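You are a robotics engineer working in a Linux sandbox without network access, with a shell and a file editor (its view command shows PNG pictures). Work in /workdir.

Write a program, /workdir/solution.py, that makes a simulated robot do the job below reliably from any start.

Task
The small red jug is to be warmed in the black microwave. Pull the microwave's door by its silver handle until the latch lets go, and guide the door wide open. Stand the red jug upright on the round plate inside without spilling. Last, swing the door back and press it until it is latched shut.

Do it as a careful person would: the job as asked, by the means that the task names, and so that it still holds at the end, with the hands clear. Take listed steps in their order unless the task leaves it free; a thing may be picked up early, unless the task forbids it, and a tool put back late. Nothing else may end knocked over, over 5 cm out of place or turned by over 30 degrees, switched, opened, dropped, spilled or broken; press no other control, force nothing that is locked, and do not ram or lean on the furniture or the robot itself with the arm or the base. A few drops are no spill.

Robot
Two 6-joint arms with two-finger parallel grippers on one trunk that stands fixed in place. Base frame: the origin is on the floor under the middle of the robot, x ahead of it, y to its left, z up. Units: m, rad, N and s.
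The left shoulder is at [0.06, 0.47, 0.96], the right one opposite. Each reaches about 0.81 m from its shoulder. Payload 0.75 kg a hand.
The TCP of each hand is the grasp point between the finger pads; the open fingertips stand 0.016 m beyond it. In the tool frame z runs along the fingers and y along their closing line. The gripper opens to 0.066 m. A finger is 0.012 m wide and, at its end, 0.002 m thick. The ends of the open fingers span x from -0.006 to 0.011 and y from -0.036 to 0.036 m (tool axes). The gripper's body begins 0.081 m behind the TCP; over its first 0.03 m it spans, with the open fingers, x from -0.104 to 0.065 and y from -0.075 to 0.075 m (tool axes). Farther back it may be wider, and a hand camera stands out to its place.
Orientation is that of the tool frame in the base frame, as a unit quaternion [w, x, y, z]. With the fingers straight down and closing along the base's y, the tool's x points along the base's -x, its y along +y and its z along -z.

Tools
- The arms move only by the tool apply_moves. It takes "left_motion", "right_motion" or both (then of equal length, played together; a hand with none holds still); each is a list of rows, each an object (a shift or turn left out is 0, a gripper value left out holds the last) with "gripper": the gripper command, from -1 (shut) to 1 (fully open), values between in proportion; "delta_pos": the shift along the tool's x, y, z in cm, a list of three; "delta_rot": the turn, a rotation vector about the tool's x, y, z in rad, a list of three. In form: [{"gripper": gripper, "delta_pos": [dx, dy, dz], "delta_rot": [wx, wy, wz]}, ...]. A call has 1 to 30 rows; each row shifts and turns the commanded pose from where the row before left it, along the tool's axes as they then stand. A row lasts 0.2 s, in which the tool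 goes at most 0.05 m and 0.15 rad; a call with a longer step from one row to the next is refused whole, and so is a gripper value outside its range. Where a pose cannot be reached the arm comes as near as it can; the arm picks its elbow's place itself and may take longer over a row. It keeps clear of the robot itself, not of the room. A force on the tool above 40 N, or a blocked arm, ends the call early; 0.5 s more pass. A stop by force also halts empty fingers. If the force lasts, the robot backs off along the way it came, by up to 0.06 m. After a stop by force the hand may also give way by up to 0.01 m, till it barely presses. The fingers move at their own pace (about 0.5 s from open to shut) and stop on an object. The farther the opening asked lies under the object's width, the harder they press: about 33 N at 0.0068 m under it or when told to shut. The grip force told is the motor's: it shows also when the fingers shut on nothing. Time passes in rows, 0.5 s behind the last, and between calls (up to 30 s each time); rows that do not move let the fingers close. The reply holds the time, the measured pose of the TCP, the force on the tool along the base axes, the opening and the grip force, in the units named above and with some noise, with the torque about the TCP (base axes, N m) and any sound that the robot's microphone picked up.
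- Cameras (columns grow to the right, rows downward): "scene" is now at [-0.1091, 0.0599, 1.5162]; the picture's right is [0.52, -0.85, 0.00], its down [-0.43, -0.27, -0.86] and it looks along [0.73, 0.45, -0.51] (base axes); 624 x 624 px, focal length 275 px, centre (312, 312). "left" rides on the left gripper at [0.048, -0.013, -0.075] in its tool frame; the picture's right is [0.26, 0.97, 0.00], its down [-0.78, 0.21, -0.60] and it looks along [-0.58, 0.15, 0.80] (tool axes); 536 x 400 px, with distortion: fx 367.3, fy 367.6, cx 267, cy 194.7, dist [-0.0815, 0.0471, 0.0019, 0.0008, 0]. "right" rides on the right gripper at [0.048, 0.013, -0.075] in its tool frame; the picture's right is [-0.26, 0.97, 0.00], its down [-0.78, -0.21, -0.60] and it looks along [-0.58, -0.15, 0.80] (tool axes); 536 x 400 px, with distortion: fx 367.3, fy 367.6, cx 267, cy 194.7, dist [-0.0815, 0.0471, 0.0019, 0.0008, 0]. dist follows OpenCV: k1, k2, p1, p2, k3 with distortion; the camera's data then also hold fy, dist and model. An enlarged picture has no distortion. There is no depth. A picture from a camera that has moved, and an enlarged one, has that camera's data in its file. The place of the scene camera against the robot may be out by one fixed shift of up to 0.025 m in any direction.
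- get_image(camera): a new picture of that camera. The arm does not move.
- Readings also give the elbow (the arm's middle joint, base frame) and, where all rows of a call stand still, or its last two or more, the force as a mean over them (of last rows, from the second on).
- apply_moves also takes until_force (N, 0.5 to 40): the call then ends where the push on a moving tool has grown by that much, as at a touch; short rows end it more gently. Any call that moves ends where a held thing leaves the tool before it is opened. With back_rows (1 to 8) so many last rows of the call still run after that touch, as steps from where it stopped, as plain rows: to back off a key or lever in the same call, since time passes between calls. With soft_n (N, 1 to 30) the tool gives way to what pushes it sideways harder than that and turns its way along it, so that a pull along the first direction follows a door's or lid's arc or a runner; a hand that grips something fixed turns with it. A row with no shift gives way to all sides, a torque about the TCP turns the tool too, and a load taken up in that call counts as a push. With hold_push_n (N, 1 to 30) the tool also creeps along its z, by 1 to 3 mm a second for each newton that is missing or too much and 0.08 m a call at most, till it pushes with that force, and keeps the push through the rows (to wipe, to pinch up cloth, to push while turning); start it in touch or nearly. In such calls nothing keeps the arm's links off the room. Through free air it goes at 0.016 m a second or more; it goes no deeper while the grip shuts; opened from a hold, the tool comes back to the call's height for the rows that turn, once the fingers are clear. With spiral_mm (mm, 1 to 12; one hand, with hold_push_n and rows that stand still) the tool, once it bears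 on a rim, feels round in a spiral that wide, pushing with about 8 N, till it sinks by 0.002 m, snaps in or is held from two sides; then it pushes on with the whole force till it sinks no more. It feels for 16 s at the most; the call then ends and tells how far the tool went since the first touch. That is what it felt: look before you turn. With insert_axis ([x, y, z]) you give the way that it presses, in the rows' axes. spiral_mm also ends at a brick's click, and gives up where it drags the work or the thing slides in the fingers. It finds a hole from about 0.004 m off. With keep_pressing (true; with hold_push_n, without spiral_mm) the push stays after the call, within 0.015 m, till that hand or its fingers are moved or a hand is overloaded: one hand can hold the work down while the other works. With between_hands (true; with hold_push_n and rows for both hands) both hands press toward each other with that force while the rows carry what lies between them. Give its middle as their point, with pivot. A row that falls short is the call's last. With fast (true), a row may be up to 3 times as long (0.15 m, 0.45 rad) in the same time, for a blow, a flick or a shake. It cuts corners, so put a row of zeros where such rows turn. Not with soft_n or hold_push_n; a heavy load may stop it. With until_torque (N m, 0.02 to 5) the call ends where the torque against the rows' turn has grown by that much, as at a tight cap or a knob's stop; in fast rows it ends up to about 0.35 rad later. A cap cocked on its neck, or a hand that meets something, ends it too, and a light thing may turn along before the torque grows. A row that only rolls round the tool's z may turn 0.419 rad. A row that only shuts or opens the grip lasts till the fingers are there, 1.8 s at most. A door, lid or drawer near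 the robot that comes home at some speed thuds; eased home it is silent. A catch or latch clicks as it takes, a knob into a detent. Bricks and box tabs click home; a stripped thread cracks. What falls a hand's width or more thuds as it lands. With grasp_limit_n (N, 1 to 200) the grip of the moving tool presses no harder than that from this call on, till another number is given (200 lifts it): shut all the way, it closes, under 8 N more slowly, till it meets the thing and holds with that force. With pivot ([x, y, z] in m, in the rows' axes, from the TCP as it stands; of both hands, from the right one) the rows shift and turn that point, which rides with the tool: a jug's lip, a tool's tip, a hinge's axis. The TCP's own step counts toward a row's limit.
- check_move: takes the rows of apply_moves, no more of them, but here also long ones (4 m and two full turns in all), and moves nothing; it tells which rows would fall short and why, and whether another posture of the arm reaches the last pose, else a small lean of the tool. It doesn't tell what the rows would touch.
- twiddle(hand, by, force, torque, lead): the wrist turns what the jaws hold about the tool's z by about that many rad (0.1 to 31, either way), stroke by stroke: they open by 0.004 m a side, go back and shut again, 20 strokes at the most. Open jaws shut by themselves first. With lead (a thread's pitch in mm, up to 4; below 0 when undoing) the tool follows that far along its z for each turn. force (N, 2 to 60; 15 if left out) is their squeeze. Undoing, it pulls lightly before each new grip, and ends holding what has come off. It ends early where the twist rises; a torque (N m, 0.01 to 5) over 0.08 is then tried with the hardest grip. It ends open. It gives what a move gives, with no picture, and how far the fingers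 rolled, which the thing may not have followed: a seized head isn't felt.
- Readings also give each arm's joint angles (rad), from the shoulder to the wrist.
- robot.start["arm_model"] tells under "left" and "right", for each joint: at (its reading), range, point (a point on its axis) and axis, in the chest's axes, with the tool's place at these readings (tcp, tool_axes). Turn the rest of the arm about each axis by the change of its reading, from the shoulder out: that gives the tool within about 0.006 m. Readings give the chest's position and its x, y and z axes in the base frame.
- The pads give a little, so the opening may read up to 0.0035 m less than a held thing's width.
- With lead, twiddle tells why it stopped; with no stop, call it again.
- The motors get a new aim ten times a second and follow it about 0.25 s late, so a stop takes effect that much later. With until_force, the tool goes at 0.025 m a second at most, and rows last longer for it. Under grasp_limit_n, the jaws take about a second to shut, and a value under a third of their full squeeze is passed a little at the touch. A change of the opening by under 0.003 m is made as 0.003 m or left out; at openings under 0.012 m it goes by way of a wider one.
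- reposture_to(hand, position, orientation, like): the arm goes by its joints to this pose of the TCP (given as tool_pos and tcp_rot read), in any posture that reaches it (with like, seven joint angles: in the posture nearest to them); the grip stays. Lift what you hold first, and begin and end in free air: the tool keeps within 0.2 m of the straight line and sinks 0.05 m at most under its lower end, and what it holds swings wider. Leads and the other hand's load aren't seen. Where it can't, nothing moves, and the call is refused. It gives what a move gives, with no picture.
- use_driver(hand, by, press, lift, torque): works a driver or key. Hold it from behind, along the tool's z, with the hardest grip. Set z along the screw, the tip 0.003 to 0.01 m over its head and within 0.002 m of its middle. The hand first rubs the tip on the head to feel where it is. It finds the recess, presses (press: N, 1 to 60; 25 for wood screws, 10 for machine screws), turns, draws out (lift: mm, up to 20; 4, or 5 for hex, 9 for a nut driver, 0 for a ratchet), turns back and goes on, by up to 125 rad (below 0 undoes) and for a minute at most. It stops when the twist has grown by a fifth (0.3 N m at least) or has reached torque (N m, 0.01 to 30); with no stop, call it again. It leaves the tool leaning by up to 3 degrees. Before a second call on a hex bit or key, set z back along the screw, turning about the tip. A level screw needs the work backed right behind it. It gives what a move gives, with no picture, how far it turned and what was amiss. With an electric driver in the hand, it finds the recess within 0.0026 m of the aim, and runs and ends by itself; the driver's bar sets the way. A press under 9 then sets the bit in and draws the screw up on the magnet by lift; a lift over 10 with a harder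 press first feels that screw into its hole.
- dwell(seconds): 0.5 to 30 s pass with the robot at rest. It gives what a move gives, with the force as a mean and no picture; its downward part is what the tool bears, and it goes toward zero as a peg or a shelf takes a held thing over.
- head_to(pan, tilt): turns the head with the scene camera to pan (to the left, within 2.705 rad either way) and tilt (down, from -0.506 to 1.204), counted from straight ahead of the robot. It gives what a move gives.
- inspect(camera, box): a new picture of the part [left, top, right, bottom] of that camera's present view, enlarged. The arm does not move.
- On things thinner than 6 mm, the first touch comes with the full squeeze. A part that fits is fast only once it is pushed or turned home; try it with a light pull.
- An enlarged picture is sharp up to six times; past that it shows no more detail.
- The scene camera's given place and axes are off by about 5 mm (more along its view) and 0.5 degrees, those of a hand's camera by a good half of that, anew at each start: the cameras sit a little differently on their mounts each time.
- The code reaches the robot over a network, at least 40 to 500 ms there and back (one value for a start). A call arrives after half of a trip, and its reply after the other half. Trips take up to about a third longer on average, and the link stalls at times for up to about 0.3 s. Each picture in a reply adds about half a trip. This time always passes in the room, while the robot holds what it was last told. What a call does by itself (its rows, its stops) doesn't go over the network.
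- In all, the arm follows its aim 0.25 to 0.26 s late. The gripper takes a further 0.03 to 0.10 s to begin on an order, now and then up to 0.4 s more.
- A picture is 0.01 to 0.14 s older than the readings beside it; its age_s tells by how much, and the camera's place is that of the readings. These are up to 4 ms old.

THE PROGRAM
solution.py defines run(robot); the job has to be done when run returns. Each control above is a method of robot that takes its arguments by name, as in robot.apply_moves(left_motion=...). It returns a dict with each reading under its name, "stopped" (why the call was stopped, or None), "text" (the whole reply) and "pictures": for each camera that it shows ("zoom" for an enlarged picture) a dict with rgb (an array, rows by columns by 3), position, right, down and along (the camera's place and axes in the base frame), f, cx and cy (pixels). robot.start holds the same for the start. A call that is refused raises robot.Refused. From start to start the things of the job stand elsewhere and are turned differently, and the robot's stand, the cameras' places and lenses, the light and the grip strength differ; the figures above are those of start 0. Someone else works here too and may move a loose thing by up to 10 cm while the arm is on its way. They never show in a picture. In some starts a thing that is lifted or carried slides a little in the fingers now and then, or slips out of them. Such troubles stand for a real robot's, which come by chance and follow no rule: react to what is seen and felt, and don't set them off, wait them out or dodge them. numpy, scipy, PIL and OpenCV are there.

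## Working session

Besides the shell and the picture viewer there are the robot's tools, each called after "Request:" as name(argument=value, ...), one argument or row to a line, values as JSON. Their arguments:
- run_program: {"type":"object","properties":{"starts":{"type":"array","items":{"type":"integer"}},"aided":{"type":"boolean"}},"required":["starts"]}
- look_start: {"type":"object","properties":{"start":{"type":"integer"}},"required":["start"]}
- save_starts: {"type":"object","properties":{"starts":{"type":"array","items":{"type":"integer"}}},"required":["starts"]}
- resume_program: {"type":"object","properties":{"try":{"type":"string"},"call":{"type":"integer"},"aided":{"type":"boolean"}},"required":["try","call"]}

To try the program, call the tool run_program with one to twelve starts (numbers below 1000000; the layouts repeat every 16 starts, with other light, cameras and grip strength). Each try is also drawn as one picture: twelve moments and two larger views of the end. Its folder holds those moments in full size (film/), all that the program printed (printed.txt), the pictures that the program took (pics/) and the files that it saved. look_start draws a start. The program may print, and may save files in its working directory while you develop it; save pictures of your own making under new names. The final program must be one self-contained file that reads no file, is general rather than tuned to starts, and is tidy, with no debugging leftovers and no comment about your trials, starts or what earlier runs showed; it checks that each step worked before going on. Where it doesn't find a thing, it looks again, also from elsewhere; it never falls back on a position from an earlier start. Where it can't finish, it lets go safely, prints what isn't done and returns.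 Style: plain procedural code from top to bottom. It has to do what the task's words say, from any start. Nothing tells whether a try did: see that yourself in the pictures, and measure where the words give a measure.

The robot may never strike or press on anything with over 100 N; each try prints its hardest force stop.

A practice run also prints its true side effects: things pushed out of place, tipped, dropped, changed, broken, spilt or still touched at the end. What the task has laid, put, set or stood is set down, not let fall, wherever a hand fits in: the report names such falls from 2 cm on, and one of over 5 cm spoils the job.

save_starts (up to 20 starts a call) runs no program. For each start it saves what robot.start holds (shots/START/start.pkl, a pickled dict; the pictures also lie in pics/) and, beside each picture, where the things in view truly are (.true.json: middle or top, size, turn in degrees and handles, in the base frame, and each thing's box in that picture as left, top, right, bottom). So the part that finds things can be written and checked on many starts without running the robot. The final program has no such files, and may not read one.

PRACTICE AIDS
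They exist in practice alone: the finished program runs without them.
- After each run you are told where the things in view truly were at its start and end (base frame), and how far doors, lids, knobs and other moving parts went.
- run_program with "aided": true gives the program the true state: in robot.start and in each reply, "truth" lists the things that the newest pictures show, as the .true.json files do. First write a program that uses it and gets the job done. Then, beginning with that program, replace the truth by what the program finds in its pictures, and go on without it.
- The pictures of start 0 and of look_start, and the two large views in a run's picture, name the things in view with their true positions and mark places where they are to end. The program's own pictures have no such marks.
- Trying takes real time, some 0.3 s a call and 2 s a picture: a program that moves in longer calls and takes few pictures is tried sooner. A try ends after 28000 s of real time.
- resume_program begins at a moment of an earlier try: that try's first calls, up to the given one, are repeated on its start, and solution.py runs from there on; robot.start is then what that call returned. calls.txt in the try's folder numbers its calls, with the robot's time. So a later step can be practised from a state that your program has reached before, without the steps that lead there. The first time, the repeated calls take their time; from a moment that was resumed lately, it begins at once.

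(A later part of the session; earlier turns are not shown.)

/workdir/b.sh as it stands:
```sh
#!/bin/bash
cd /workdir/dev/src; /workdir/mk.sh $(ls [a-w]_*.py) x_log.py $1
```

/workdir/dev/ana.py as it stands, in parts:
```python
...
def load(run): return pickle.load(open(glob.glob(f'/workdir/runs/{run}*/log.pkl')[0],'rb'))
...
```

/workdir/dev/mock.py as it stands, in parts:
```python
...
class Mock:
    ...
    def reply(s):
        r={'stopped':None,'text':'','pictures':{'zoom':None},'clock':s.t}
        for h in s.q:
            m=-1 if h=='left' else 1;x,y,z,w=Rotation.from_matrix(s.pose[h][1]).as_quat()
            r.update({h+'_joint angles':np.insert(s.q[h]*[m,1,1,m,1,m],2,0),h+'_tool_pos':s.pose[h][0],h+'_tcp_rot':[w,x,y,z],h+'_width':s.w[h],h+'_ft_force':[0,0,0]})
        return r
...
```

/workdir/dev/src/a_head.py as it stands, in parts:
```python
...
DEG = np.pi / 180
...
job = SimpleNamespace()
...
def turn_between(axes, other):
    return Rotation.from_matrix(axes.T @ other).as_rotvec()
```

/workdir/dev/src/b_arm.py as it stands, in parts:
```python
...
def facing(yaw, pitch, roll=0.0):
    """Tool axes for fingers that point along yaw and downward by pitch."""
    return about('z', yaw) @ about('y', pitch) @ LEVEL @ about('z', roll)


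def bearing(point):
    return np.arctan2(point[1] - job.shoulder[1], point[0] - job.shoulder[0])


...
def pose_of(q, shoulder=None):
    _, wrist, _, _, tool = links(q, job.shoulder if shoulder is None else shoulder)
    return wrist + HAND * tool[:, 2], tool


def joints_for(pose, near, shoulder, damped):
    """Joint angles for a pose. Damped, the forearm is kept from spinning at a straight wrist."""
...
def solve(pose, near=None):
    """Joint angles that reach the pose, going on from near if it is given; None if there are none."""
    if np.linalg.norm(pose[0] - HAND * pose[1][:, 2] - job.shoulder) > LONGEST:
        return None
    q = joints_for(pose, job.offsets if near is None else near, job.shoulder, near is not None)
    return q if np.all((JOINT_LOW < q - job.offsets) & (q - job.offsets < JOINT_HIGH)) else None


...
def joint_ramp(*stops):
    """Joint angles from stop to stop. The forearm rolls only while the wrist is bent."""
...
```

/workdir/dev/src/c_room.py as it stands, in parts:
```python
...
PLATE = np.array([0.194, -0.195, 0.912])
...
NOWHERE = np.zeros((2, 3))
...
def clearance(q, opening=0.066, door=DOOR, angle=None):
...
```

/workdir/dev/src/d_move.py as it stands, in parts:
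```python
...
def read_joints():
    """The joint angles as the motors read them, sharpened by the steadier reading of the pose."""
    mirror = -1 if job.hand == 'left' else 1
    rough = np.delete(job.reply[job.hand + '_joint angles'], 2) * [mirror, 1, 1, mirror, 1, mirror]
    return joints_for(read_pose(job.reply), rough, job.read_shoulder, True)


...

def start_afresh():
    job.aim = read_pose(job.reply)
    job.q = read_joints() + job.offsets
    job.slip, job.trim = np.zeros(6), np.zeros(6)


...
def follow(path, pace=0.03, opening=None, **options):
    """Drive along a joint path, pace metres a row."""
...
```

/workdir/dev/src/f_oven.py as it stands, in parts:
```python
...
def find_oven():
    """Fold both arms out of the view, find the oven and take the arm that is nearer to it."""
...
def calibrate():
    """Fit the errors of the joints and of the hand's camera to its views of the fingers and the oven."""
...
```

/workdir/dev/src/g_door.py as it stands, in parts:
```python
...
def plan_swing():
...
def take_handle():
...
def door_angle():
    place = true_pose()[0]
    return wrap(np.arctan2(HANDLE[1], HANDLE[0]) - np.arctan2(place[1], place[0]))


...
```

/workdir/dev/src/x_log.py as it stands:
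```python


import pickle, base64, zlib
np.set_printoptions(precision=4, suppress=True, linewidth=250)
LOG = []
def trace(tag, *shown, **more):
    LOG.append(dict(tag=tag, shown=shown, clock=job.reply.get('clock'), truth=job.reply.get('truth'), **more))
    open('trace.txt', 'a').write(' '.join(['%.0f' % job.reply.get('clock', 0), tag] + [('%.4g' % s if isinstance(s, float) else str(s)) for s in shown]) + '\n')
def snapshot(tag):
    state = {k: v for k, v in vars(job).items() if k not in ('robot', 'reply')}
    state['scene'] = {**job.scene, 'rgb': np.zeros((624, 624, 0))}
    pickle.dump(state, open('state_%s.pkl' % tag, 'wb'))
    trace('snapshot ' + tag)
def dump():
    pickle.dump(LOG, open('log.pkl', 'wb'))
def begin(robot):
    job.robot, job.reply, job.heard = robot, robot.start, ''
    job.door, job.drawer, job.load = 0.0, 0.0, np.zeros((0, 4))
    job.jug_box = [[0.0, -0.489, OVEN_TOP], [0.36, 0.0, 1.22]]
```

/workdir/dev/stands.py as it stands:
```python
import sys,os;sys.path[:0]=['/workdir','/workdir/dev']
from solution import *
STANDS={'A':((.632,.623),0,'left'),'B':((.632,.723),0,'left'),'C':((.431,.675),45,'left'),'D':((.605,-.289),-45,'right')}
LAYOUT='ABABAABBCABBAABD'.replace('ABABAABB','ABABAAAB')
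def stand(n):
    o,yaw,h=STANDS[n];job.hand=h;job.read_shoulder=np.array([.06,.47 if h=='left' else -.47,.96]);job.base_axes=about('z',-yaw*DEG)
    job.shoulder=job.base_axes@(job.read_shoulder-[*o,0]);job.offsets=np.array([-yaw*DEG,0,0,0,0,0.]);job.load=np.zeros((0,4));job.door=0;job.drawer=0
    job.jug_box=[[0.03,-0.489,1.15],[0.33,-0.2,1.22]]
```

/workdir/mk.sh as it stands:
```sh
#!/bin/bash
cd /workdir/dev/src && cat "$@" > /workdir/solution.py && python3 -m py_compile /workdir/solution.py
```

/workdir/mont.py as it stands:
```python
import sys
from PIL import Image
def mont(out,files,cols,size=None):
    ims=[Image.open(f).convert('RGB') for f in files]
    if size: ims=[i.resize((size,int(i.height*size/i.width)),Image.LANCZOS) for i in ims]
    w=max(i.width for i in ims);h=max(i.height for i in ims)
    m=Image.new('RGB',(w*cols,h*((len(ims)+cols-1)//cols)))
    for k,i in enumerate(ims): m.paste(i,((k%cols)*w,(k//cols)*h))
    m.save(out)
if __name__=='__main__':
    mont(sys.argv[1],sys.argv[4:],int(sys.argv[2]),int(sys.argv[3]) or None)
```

View /workdir/runs/019_start31/film.png

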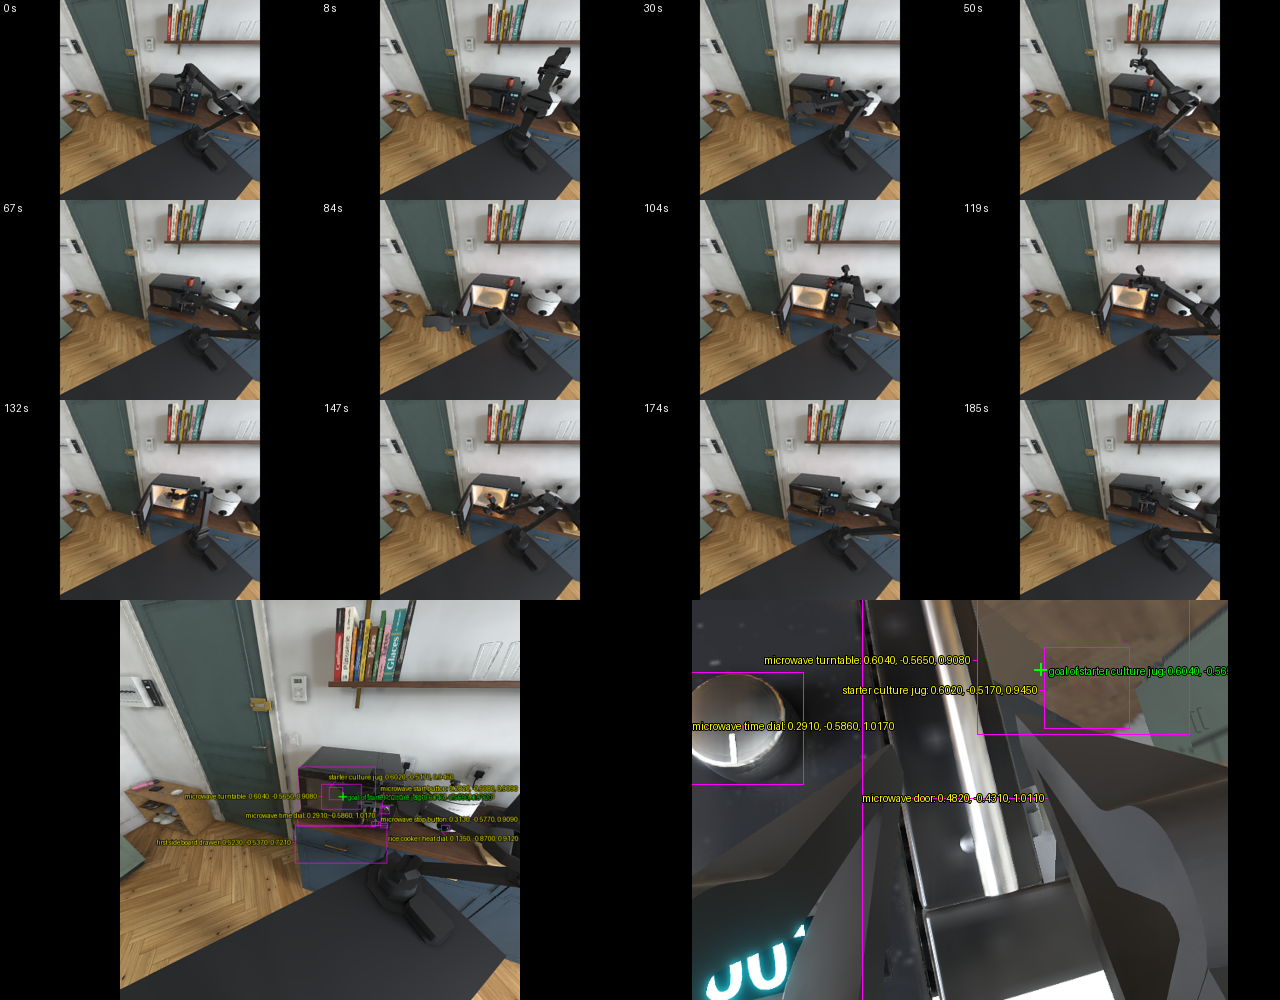

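```bash
cd /workdir/runs; grep -A1 cut 019_start31/trace.txt | cut -c150-; grep cut 019_start24/trace.txt | cut -c150-700; sed -n 28,60p 019_start24/calls.txt | cut -c1-200; cat ../dev/t7.py; grep -n "def note" -A4 015_start17/solution.py; cd /workdir; ls runs/019_start31/pics | grep right.png
```

```text
9 m and 0.035 rad)"] 30 [ 2.0997  0.7011  0.6423 -0.8082  1.9806  1.6577] [ 1.2215 -0.4116  2.4481  0.124   0.0023 -0.1093]

4 m and 0.017 rad)"] 27 [-1.4261  0.2167  2.2043 -1.1128 -0.6485  0.0134] [-1.4777  0.1716  2.1876 -0.5476  0.0094 -0.271 ]
 the measured one ['stops so far: 1, the hardest at 40 N', 'stopped in row 7 (left hand): the force on the tool passed its limit at 40 N (the readings are from after the stop); the commanded pose is now the measured one'] 17 [-1.2092  0.5487  1.0335  0.7752  1.4126 -1.427 ] [-1.135   0.685   0.8064  0.7675  1.4372 -1.3369]
 the measured one ['stops so far: 2, the hardest at 40 N', 'stopped in row 5 (left hand): the force on the tool passed its limit at 40 N (the readings are from after the stop); the commanded pose is now the measured one'] 15 [-1.2104  0.5465  1.0372  0.7754  1.4121 -1.4287] [-1.1375  0.6864  0.802   0.7662  1.4437 -1.3277]
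 the measured one ['stops so far: 3, the hardest at 40 N', 'stopped in row 7 (left hand): the force on the tool passed its limit at 40 N (the readings are from after the stop); the commanded pose is now the measured one'] 17 [-1.2127  0.5424  1.0441  0.7759  1.4111 -1.4318] [-1.1391  0.6808  0.8111  0.7665  1.4392 -1.3356]
28 47.0 s apply_moves
29 47.9 s apply_moves
30 48.7 s apply_moves
31 50.6 s apply_moves
32 51.8 s apply_moves
33 53.8 s apply_moves
34 54.7 s apply_moves
35 56.9 s apply_moves
36 57.7 s apply_moves
37 58.4 s apply_moves
38 60.0 s apply_moves
39 61.0 s apply_moves
40 61.7 s apply_moves
41 62.7 s apply_moves
42 64.2 s apply_moves
43 65.4 s apply_moves
44 67.6 s apply_moves
45 68.8 s apply_moves
46 69.7 s apply_moves
47 70.8 s apply_moves
48 71.7 s apply_moves
49 72.6 s apply_moves
50 74.6 s apply_moves
51 75.6 s apply_moves
52 77.4 s apply_moves
53 78.4 s apply_moves
54 80.5 s apply_moves
import pickle,numpy as np,sys
sys.path[:0]=['/workdir']
from solution import *
S0=np.array([.06,.47,.96])
for s in (17,16):
    L=pickle.load(open(f'/workdir/runs/015_start{s}/log.pkl','rb'))
    p0=L[0]['pose'][0]
    R=[l for l in L if l['tag'] in('slow',) and abs(l['q'][4])>0.3]
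    def res(x):
        T=Rotation.from_rotvec(x[3:6]).as_matrix();out=[]
        for l in R:
            p,M=l['aim'];qc=joints_for((p0+x[:3]+T@(p-p0),T@M),l['q'],S0,False)
            e,w,*_=links(l['q'],S0);lev=np.hypot(*(w-S0)[:2])
            band=x[6:12]+np.array([0,x[12]*lev,0,0,0,0]);sag=np.array([0,x[13]+x[14]*lev,x[15],0,x[16],0])
            out.append(np.degrees(l['qm']-qc)-sag+l['d']*band)
        return np.r_[np.ravel(out),x[:3]/0.1,x[3:6]/0.1]
    f=least_squares(res,np.zeros(17))
    print(s,'T',f.x[:3]*1000,np.degrees(f.x[3:6]),'band',f.x[6:13],'sag',f.x[13:],'rms',f.fun[:-6].reshape(-1,6).std(0));print(L[0]['pose'],L[0]['qm'])
230:def note(tag, **more):
231-    LOG.append(dict(tag=tag, **more))
232-def dump():
233-    pickle.dump(LOG, open('log.pkl', 'wb'))
234-def run(robot):
000_right.png
008_right.png
011_right.png
013_right.png
015_right.png
018_right.png
020_right.png
024_right.png
028_right.png
036_right.png
062_right.png
067_right.png
075_right.png
078_right.png
080_right.png
086_right.png
089_right.png
102_right.png
```

```bash
cd /workdir/dev/src; python - <<'E'
s=open('d_move.py').read()
s=s.replace("""        start_afresh()
        return False
    return True
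""","""        start_afresh()
        return False
    record()
    return True
""")
open('d_move.py','w').write(s)
s=open('x_log.py').read()
s+='''def record():
    q = read_joints()
    LOG.append(dict(tag='move', clock=job.reply.get('clock'), qm=q, qc=joints_for(job.aim, q, job.read_shoulder, True), F=job.reply[job.hand + '_ft_force'], M=job.reply.get(job.hand + '_moment'), shoulder=job.read_shoulder))
'''
open('x_log.py','w').write(s)
E
cat > r3.py <<'E'
def run(robot):
    begin(robot)
    try:
        find_oven()
        calibrate()
        snapshot('cal')
        job.swing = plan_swing()
        take_handle()
        q0 = job.q.copy()
        for j, size in enumerate([-3, -1.5, 1.5, 3, 3, 3]):
            for k in (0.5, 1, 0):
                q = q0.copy(); q[j] += k * size * DEG
                follow(joint_ramp(job.q, q), 0.005)
                trace('joint', j, k * size, np.degrees(LOG[-1].get('qc', 0) - LOG[-1].get('qm', 0)), job.reply[job.hand + '_ft_force'], job.reply[job.hand + '_moment'], job.heard)
        for k in range(1, 9):
            q = q0.copy(); q[0] -= k * 2 * DEG
            follow(joint_ramp(job.q, q), 0.01)
            trace('waist', k * 2, np.degrees(LOG[-1].get('qc', 0) - LOG[-1].get('qm', 0)), job.reply[job.hand + '_ft_force'], job.reply[job.hand + '_moment'], job.heard, door_angle() / DEG)
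            if door_angle() > 2 * DEG: break
    finally:
        dump()
E
/workdir/b.sh r3.py; cd /workdir; python mont.py m.png 3 500 runs/019_start31/pics/{067,075,078,080,089,102}_right.png
```

```text
(no output)
```

Request:
run_program(
  starts=[24],
  aided=true,
)

```text
start 24: the program ran to its end; ended at 93 s after 61 calls; force stops 8, the hardest at 40 N; side effects: microwave door is still touched; picture: runs/020_start24/film.png
truly, at the start (base frame, m): microwave door middle [0.573, 0.553, 1.011], turned to 0.0 degrees (shut 0.0, open 100.0); starter culture jug middle [0.724, 0.496, 1.183], turned 109.0 degrees
truly, at the end (base frame, m): microwave door middle [0.573, 0.553, 1.011], turned to 0.0 degrees (shut 0.0, open 100.0); starter culture jug middle [0.724, 0.496, 1.183], turned 109.0 degrees; microwave time dial middle [0.728, 0.362, 1.017], turned to -0.0 degrees (shut 0.0, open 330.0); microwave stop button middle [0.719, 0.384, 0.909], slid to -0.0 (shut 0.0, open 0.002); microwave start button middle [0.75, 0.353, 0.909], slid to -0.0 (shut 0.0, open 0.002); microwave turntable middle [0.706, 0.675, 0.908], turned to 0.0 degrees (shut 0.0, open 90.0); first sideboard drawer middle [0.678, 0.593, 0.721], slid to 0.0 (shut 0.0, open 0.32); rice cooker heat dial middle [1.012, 0.206, 0.912], turned to 210.0 degrees (shut 210.0, open 0.0)
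truly, parts that move: microwave door turns from 0 (shut) to 100 (open) degrees: 0 at the start, 0 to 0.4 on the way, 0 at the end; microwave time dial turns from 0 (shut) to 330 (open) degrees: -0 at the start, -0 to -0 on the way, -0 at the end; microwave stop button slides from 0 (shut) to 2 (open) mm: -0 at the start, -0 to -0 on the way, -0 at the end; microwave start button slides from 0 (shut) to 2 (open) mm: -0 at the start, -0 to -0 on the way, -0 at the end; microwave turntable turns from 0 (shut) to 90 (open) degrees: 0 at the start, 0 to 0 on the way, 0 at the end; first sideboard drawer slides from 0 (shut) to 320 (open) mm: 0 at the start, 0 to 0 on the way, 0 at the end; rice cooker heat dial turns from 210 (shut) to 0 (open) degrees: 210 at the start, 210 to 210 on the way, 210 at the end
```

View /workdir/m.png

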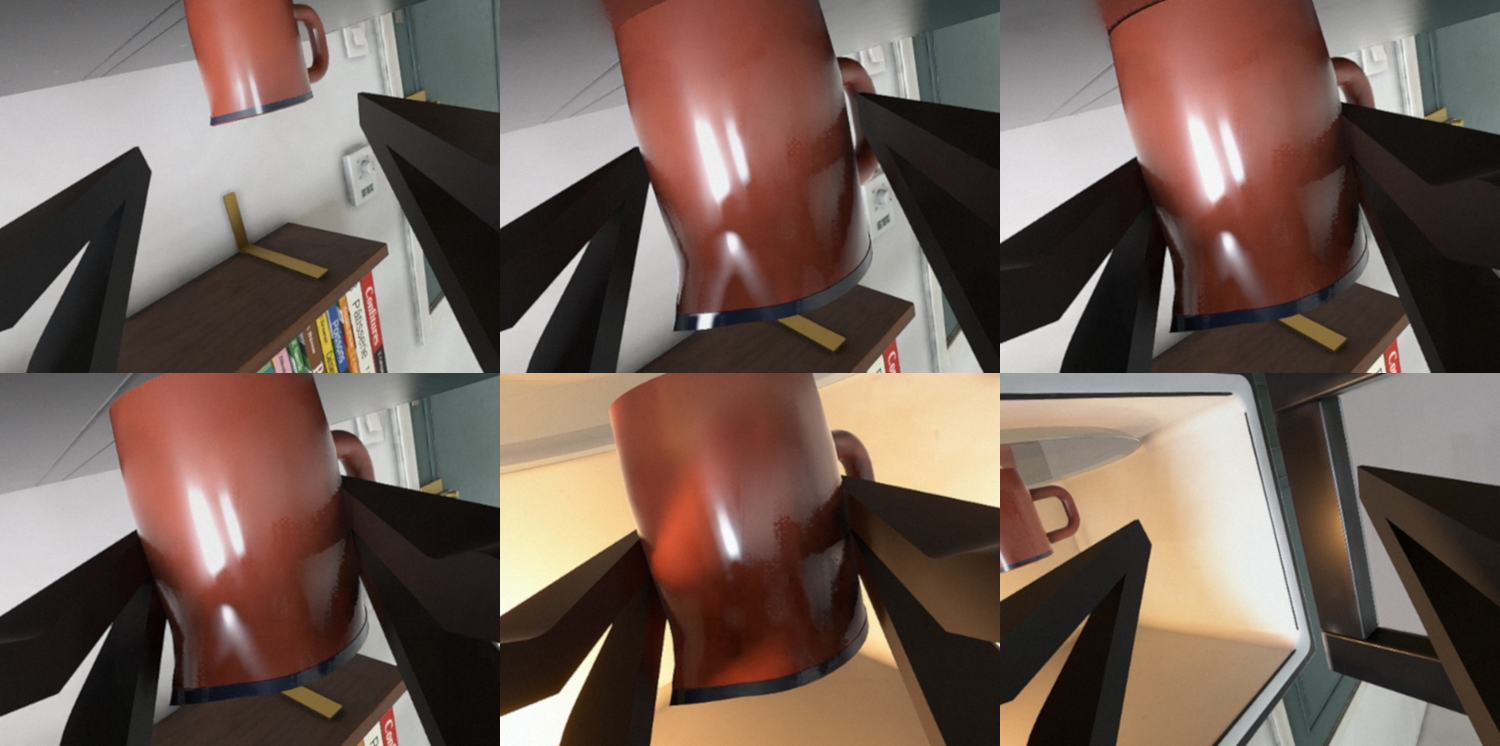

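```bash
cd /workdir/dev; grep -v view ../runs/020_start24/trace.txt | cut -c1-170; cat > t17.py <<'E'
from stands import *
import pickle
L=[l for l in pickle.load(open('../runs/%s/log.pkl'%sys.argv[1],'rb')) if l['tag']=='move']
def jac(q,S):
    p,A=pose_of(q,S);J=[]
    for j in range(6):
        d=np.zeros(6);d[j]=1e-6;p2,A2=pose_of(q+d,S);J.append(np.r_[p2-p,A@turn_between(A,A2)]/1e-6)
    return np.array(J)
E_,T=[],[]
for l in L:
    if abs(l['qm'][4])<.3: continue
    E_.append(l['qc']-l['qm']);T.append(-jac(l['qm'],l['shoulder'])@np.r_[l['F'],l['M']])
E_,T=np.array(E_),np.array(T)
np.set_printoptions(precision=2,suppress=True,linewidth=200)
for e,t in zip(E_,T): print(np.degrees(e),t)
for j in range(6): print(j,np.polyfit(E_[:,j],T[:,j],1),np.corrcoef(E_[:,j],T[:,j])[0,1])
E
python t17.py 020_start24
```

```text
35 cut None ["left hand out of reach, approached as far as the arm can: row 20 (row 20: the arm can't take that pose from this posture; short by 0.007 m and 0.035 rad)"] 
40 tips 2
40 calibrated 9.267 [-0.6652  0.0331  0.3042  0.3179  0.5851  2.6871] [-0.4052  0.1154  0.9599] [-0.0034 -0.0016 -0.0012  0.0069  0.0022  0.0018] [-0.3 -0.2 -0.6 -0.4 -0.
 -0.9 -0.4 -0.3  1.4  0.4  0.4]
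40 snapshot cal
54 handle 0 0.0116 [-0.0002  0.0006  0.0037]
56 joint 0 -1.5 [-1.5465  0.3767 -1.7739 -0.7698  0.2235  1.0332] [-8.2, 10.7, -0.3] [-0.14, -0.28, -0.23] 
57 joint 0 -3 [-2.9678  0.2811 -1.604  -0.8496  0.0362  1.0067] [6.8, 11.3, 4.1] [-0.18, -0.08, 0.0] 
60 joint 0 0 [ 0.1587  0.292  -1.6058 -0.6305  0.2105  0.7312] [7.7, -5.1, 7.1] [0.27, 0.53, 0.46] 
61 joint 1 -0.75 [ 0.0863 -2.0304 -1.9    -0.2737  0.4108  0.7962] [36.1, -13.9, 5.4] [0.43, 0.39, 0.43] 
63 cut stopped in row 2 (left hand): the force on the tool passed its limit at 40 N (the readings are from after the stop); the commanded pose is now the measured one ['s
63 joint 1 -1.5 0 [2.5, -0.7, 0.5] [0.25, 0.35, 0.35] 
63 joint 1 -0 [-0.1059  0.5196 -0.8813  0.3821  0.2505 -0.4526] [-32.2, 12.9, -13.5] [-0.15, -0.25, -0.52] 
64 joint 2 0.75 [ 0.0095  0.3603  0.8266 -0.0577  0.082   0.0185] [-12.2, 6.5, -0.8] [-0.23, -0.38, -0.41] 
65 joint 2 1.5 [ 0.2229  0.3613  1.1597 -0.9487  0.2571  0.3183] [29.7, -11.5, 17.5] [-0.24, 0.35, 0.32] 
66 joint 2 0 [ 0.0484 -0.1078  0.0724 -0.1555 -0.5774 -0.2532] [-16.9, 4.8, -6.3] [0.33, 0.09, 0.05] 
67 joint 3 1.5 [ 0.0694 -0.2024  0.2023  1.2727 -0.6968 -0.2948] [-30.3, 10.1, -13.2] [-0.51, -0.27, -0.4] 
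68 cut stopped in row 2 (left hand): the force on the tool passed its limit at 40 N (the readings are from after the stop); the commanded pose is now the measured one ['s
68 joint 3 3 0 [5.9, -1.9, 3.4] [0.03, 0.12, 0.02] 
70 joint 3 0 [ 0.1605 -2.2344  0.4171 -0.1889 -0.5269 -0.0503] [12.5, -5.9, -4.1] [0.3, 0.21, 0.44] 
72 cut stopped in row 3 (left hand): the force on the tool passed its limit at 40 N (the readings are from after the stop); the commanded pose is now the measured one ['s
72 joint 4 1.5 0 [2.3, -0.6, 0.8] [0.29, 0.38, 0.4] 
73 joint 4 3 [ 0.238   0.3189 -0.1452  0.0464  2.2385  0.1432] [22.7, -4.0, 0.9] [-0.33, -0.33, -0.47] 
74 joint 4 0 [-0.0074  0.0069  0.2184 -0.0355 -0.7167  0.2229] [18.8, -9.7, 11.9] [0.07, 0.39, 0.62] 
75 joint 5 1.5 [ 0.0112 -0.0773  0.3816 -0.0228 -0.8353  1.1222] [1.4, -3.0, 2.7] [-0.08, -0.04, 0.44] 
76 joint 5 3 [ 0.0607 -0.1227  0.3608 -0.2141 -0.7974  1.7114] [-0.2, -2.6, 3.8] [-0.1, -0.32, 0.21] 
78 joint 5 0 [ 0.067   0.0183  0.1269 -0.209  -0.6976 -1.0501] [-29.6, 11.8, -10.8] [0.14, -0.27, -0.38] 
79 waist 2 [-1.8159  0.0282 -0.1396 -0.8016 -0.6164 -0.1533] [18.0, 0.0, 9.3] [-0.09, 0.45, 0.23]  0.1374
80 waist 4 [-3.6062  0.1086 -0.4582 -1.248  -0.6341  0.2674] [9.9, 12.8, 3.8] [-0.16, 0.05, 0.06]  0.3083
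82 waist 6 [-5.5515 -0.0694 -0.1625 -1.3875 -0.916   0.1573] [9.8, 21.6, 2.3] [-0.17, 0.14, 0.1]  0.3319
83 cut stopped in row 4 (left hand): the force on the tool passed its limit at 40 N (the readings are from after the stop); the commanded pose is now the measured one ['s
83 waist 8 0 [1.9, -0.3, 2.4] [0.06, 0.34, 0.31]  0.1895
86 cut stopped in row 11 (left hand): the force on the tool passed its limit at 40 N (the readings are from after the stop); the commanded pose is now the measured one ['
86 waist 10 0 [-4.0, 2.8, -3.0] [0.25, 0.23, 0.38]  0.2463
89 cut stopped in row 11 (left hand): the force on the tool passed its limit at 40 N (the readings are from after the stop); the commanded pose is now the measured one ['
89 waist 12 0 [3.7, -0.6, -0.9] [0.27, 0.35, 0.42]  0.2463
91 cut stopped in row 7 (left hand): the force on the tool passed its limit at 40 N (the readings are from after the stop); the commanded pose is now the measured one ['s
91 waist 14 0 [5.2, -1.1, 1.0] [0.32, 0.34, 0.43]  0.2595
92 cut stopped in row 7 (left hand): the force on the tool passed its limit at 40 N (the readings are from after the stop); the commanded pose is now the measured one ['s
92 waist 16 0 [3.9, -1.3, -0.6] [0.3, 0.34, 0.45]  0.2595
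[-0.77 -0.69 -0.35  1.21 -0.02 -0.83] [ 0.3   0.4   3.41  0.28  1.82 -0.01]
[ 1.01 -0.62 -0.44 -1.13  0.23  0.55] [-0.21 -1.04  0.19 -0.19  1.    0.02]
[-0.24 -0.23 -1.46 -0.29  0.44  0.32] [-3.69 -0.07 -3.05  0.5  -3.96 -0.01]
[-0.21 -3.    0.54 -0.91 -0.75  0.02] [ 3.17 -0.36  4.73 -0.92  3.85 -0.05]
[ 0.75 -1.24  0.26 -1.81 -0.57  1.13] [ 0.15  0.96  5.16 -0.08  2.66 -0.06]
[-0.18  0.16 -1.31 -0.6  -0.71  0.02] [-1.87 -1.1  -4.95  0.73 -3.32  0.05]
[-0.68 -0.16 -0.16 -1.04 -0.13 -0.13] [ 0.31  2.45  2.38 -0.6   0.44 -0.02]
[ 0.25 -0.22 -1.67 -0.73  1.06 -0.06] [-1.22 -1.49 -2.56  0.02 -2.38 -0.1 ]
[-0.46 -2.15  0.62 -0.01 -0.86 -0.36] [ 2.71 -1.81  2.83 -1.09  2.24 -0.05]
[-0.39 -0.39 -2.29  0.66  1.18 -0.2 ] [-0.16 -4.32 -4.42  0.03 -1.54  0.09]
[-0.79  1.23 -2.25  0.6   0.92 -0.63] [-0.49 -2.5  -6.49 -0.21 -3.52 -0.04]
[-0.16  1.34 -3.52  0.23  1.19  0.62] [-4.81 -2.99 -6.45  0.79 -6.5  -0.05]
[ 0.1   1.13 -3.1  -0.14  1.04  1.09] [-4.15 -3.31 -6.49  0.73 -6.47  0.02]
[-0.03 -0.67 -2.83 -0.09  0.73  1.22] [ 2.63  0.86  3.38 -0.09  3.94  0.01]
[-0.2  -1.53 -2.06 -0.06  0.45  0.87] [ 3.49  0.22  4.17 -0.23  5.57  0.06]
[-0.14 -0.14 -1.83 -0.03  0.36  0.71] [ 2.99  2.7   4.63 -0.63  4.29 -0.04]
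[ 0.12  0.83 -1.69 -0.27  0.33  0.65] [ 0.07  2.2   1.44 -0.66  0.11 -0.02]
[ 0.12 -0.08 -1.71 -0.31  0.35  0.6 ] [-2.25 -2.47 -4.65  0.72 -4.03  0.02]
[ 0.1  -1.8  -2.06 -0.36  0.64  0.81] [ 0.77 -3.88 -1.37  0.79  1.03 -0.03]
[ 0.09 -1.69 -2.55 -0.39  0.76  1.17] [-0.32 -4.84 -3.26  1.2  -0.65  0.02]
[ 0.05  0.49 -1.69 -0.29  0.38  0.99] [ 1.06  1.99  1.54 -0.3   0.39 -0.  ]
[ 0.04  0.33 -1.45 -0.16  0.16  0.68] [ 0.2   1.44  0.31 -0.05 -0.86  0.02]
[-1.55  0.38 -1.77 -0.77  0.22  1.03] [-5.5   1.11 -1.   -1.12 -1.97  0.06]
[-2.97  0.28 -1.6  -0.85  0.04  1.01] [-7.11  2.28  1.78 -2.24  0.54  0.12]
[ 0.16  0.29 -1.61 -0.63  0.21  0.73] [ 2.02  2.74  2.76 -0.63  1.33 -0.09]
[ 0.09 -2.03 -1.9  -0.27  0.41  0.8 ] [ 5.28 -0.71  5.44 -0.32  7.14 -0.1 ]
[-0.11  0.52 -0.88  0.38  0.25 -0.45] [-4.87 -4.53 -8.01  1.21 -6.78 -0.16]
[ 0.01  0.36  0.83 -0.06  0.08  0.02] [-2.58  1.14 -1.3  -0.25 -2.15  0.03]
[ 0.22  0.36  1.16 -0.95  0.26  0.32] [ 4.42  7.11  9.07 -1.55  6.49  0.12]
[ 0.05 -0.11  0.07 -0.16 -0.58 -0.25] [-1.72 -2.33 -4.15  0.46 -3.81 -0.15]
[ 0.07 -0.2   0.2   1.27 -0.7  -0.29] [-3.48 -4.45 -7.34  1.82 -6.2   0.09]
[ 0.16 -2.23  0.42 -0.19 -0.53 -0.05] [ 2.18 -3.84 -0.22  0.7   2.04  0.07]
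[ 0.24  0.32 -0.15  0.05  2.24  0.14] [ 1.23 -1.01  3.13 -0.1   5.03 -0.01]
[-0.01  0.01  0.22 -0.04 -0.72  0.22] [ 3.81  4.68  5.83 -0.88  3.9   0.18]
[ 0.01 -0.08  0.38 -0.02 -0.84  1.12] [1.23 1.42 1.22 0.02 0.34 0.37]
[ 0.06 -0.12  0.36 -0.21 -0.8   1.71] [ 1.33  2.47  1.69 -0.18  0.43  0.37]
[ 0.07  0.02  0.13 -0.21 -0.7  -1.05] [-4.54 -3.3  -6.79  0.64 -6.24 -0.17]
[-1.82  0.03 -0.14 -0.8  -0.62 -0.15] [-1.47  3.52  4.52 -1.69  3.11 -0.06]
[-3.61  0.11 -0.46 -1.25 -0.63  0.27] [-8.27  1.78  1.8  -2.48  0.79  0.08]
[-5.55 -0.07 -0.16 -1.39 -0.92  0.16] [-13.47   1.11   0.87  -3.44  -0.09   0.06]
0 [126.7    0.07] 0.6999585000522024
1 [34.97 -0.02] 0.21411429041502703
2 [72.45  1.19] 0.35301245976735546
3 [53.92  0.05] 0.5663496708241167
4 [-10.55  -0.03] -0.035855328648006474
5 [ 4.69 -0.01] 0.4566981908994232
```

```bash
cd /workdir/dev; cat > t18.py <<'E'
from stands import *
import itertools
np.set_printoptions(precision=3,suppress=True,linewidth=200)
stand('C');job.jug_box=NOWHERE
res=[]
for door in (60,70,75,80,86,92):
  job.door=door*DEG;best=[]
  for dx,dy in itertools.product(np.arange(-.1,.021,.02),np.arange(-.1,.101,.02)):
    if np.hypot(dx,dy)>.101: continue
    spot=PLATE+[dx,dy,0]
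    for pitch,roll in ((21,0),(25,0),(30,0),(35,0),(40,0),(35,180),(45,180)):
      for turn in (-30,-20,-10,0,10,20,30,45,60):
        pose=spot+.045*Z,facing(bearing(spot)+turn*DEG,pitch*DEG,roll*DEG*.9)
        q=solve(pose)
        if q is None: continue
        best.append((round(clearance(q,.052),3),round(dx,2),round(dy,2),pitch,roll,turn))
  best.sort(reverse=True);print(door,[tuple(float(v) for v in b) for b in best[:4]])
  for p in (21,25,30): print('   ',[tuple(float(v) for v in b) for b in best if b[3]==p][:3])
E
python t18.py
```

```text
60 [(-0.025, -0.04, -0.08, 40.0, 0.0, 30.0), (-0.026, -0.02, 0.0, 45.0, 180.0, 45.0), (-0.026, -0.02, -0.06, 40.0, 0.0, 30.0), (-0.026, -0.04, 0.04, 30.0, 0.0, 60.0)]
    [(-0.027, 0.02, -0.04, 21.0, 0.0, 30.0), (-0.027, 0.0, -0.06, 21.0, 0.0, 30.0), (-0.027, -0.02, -0.08, 21.0, 0.0, 30.0)]
    [(-0.026, -0.06, 0.02, 25.0, 0.0, 60.0), (-0.027, 0.0, -0.06, 25.0, 0.0, 30.0), (-0.027, -0.02, -0.08, 25.0, 0.0, 30.0)]
    [(-0.026, -0.04, 0.04, 30.0, 0.0, 60.0), (-0.027, -0.06, 0.02, 30.0, 0.0, 60.0), (-0.028, -0.02, 0.06, 30.0, 0.0, 60.0)]
70 [(-0.023, -0.1, 0.0, 45.0, 180.0, 30.0), (-0.026, -0.08, 0.04, 21.0, 0.0, -30.0), (-0.026, -0.08, 0.02, 45.0, 180.0, 30.0), (-0.026, -0.08, -0.02, 45.0, 180.0, 20.0)]
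    [(-0.026, -0.08, 0.04, 21.0, 0.0, -30.0), (-0.029, -0.06, -0.04, 21.0, 0.0, 30.0), (-0.03, 0.02, -0.02, 21.0, 0.0, 20.0)]
    [(-0.029, -0.02, -0.08, 25.0, 0.0, 10.0), (-0.029, -0.06, -0.08, 25.0, 0.0, 20.0), (-0.029, -0.08, 0.04, 25.0, 0.0, -30.0)]
    [(-0.028, -0.06, 0.02, 30.0, 0.0, 45.0), (-0.028, -0.08, -0.06, 30.0, 0.0, 30.0), (-0.029, -0.08, 0.0, 30.0, 0.0, 45.0)]
75 [(-0.019, -0.1, 0.0, 45.0, 180.0, 45.0), (-0.019, -0.1, 0.0, 45.0, 180.0, 30.0), (-0.019, -0.1, 0.0, 40.0, 0.0, 45.0), (-0.021, -0.08, 0.0, 45.0, 180.0, 20.0)]
    [(-0.026, -0.08, 0.04, 21.0, 0.0, -30.0), (-0.029, -0.08, -0.02, 21.0, 0.0, 30.0), (-0.029, -0.08, -0.06, 21.0, 0.0, 20.0)]
    [(-0.027, -0.08, 0.04, 25.0, 0.0, 45.0), (-0.029, -0.08, 0.04, 25.0, 0.0, -30.0), (-0.029, -0.08, -0.04, 25.0, 0.0, 30.0)]
    [(-0.024, -0.1, 0.0, 30.0, 0.0, 45.0), (-0.026, -0.08, -0.04, 30.0, 0.0, 30.0), (-0.028, -0.08, 0.02, 30.0, 0.0, 45.0)]
80 [(-0.014, -0.1, 0.0, 45.0, 180.0, 20.0), (-0.017, -0.08, 0.04, 45.0, 180.0, 45.0), (-0.017, -0.08, 0.02, 45.0, 180.0, 20.0), (-0.017, -0.08, -0.02, 40.0, 0.0, 30.0)]
    [(-0.022, -0.08, 0.0, 21.0, 0.0, 30.0), (-0.024, -0.08, -0.04, 21.0, 0.0, 20.0), (-0.026, -0.06, 0.02, 21.0, 0.0, 30.0)]
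    [(-0.022, -0.08, -0.04, 25.0, 0.0, 20.0), (-0.023, -0.08, 0.06, 25.0, 0.0, 45.0), (-0.023, -0.08, 0.0, 25.0, 0.0, 30.0)]
    [(-0.02, -0.08, -0.02, 30.0, 0.0, 30.0), (-0.022, -0.08, 0.06, 30.0, 0.0, 45.0), (-0.022, -0.08, -0.04, 30.0, 0.0, 20.0)]
86 [(-0.004, -0.1, 0.0, 45.0, 180.0, 30.0), (-0.006, -0.1, 0.0, 40.0, 0.0, 30.0), (-0.007, -0.1, 0.0, 35.0, 180.0, 30.0), (-0.007, -0.1, 0.0, 35.0, 0.0, 30.0)]
    [(-0.015, -0.1, 0.0, 21.0, 0.0, 30.0), (-0.017, -0.08, 0.04, 21.0, 0.0, 45.0), (-0.018, -0.08, 0.02, 21.0, 0.0, 30.0)]
    [(-0.011, -0.1, 0.0, 25.0, 0.0, 30.0), (-0.014, -0.08, 0.02, 25.0, 0.0, 30.0), (-0.015, -0.08, -0.02, 25.0, 0.0, 20.0)]
    [(-0.008, -0.1, 0.0, 30.0, 0.0, 30.0), (-0.013, -0.08, 0.02, 30.0, 0.0, 30.0), (-0.013, -0.08, -0.02, 30.0, 0.0, 20.0)]
92 [(-0.002, -0.1, 0.0, 40.0, 0.0, 20.0), (-0.003, -0.1, 0.0, 45.0, 180.0, 20.0), (-0.003, -0.1, 0.0, 35.0, 180.0, 20.0), (-0.003, -0.1, 0.0, 35.0, 0.0, 20.0)]
    [(-0.006, -0.1, 0.0, 21.0, 0.0, 20.0), (-0.01, -0.08, 0.06, 21.0, 0.0, 30.0), (-0.011, -0.08, 0.04, 21.0, 0.0, 30.0)]
    [(-0.005, -0.1, 0.0, 25.0, 0.0, 20.0), (-0.008, -0.08, 0.04, 25.0, 0.0, 30.0), (-0.009, -0.08, 0.0, 25.0, 0.0, 20.0)]
    [(-0.005, -0.1, 0.0, 30.0, 0.0, 20.0), (-0.006, -0.08, 0.04, 30.0, 0.0, 30.0), (-0.006, -0.08, 0.0, 30.0, 0.0, 20.0)]
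```

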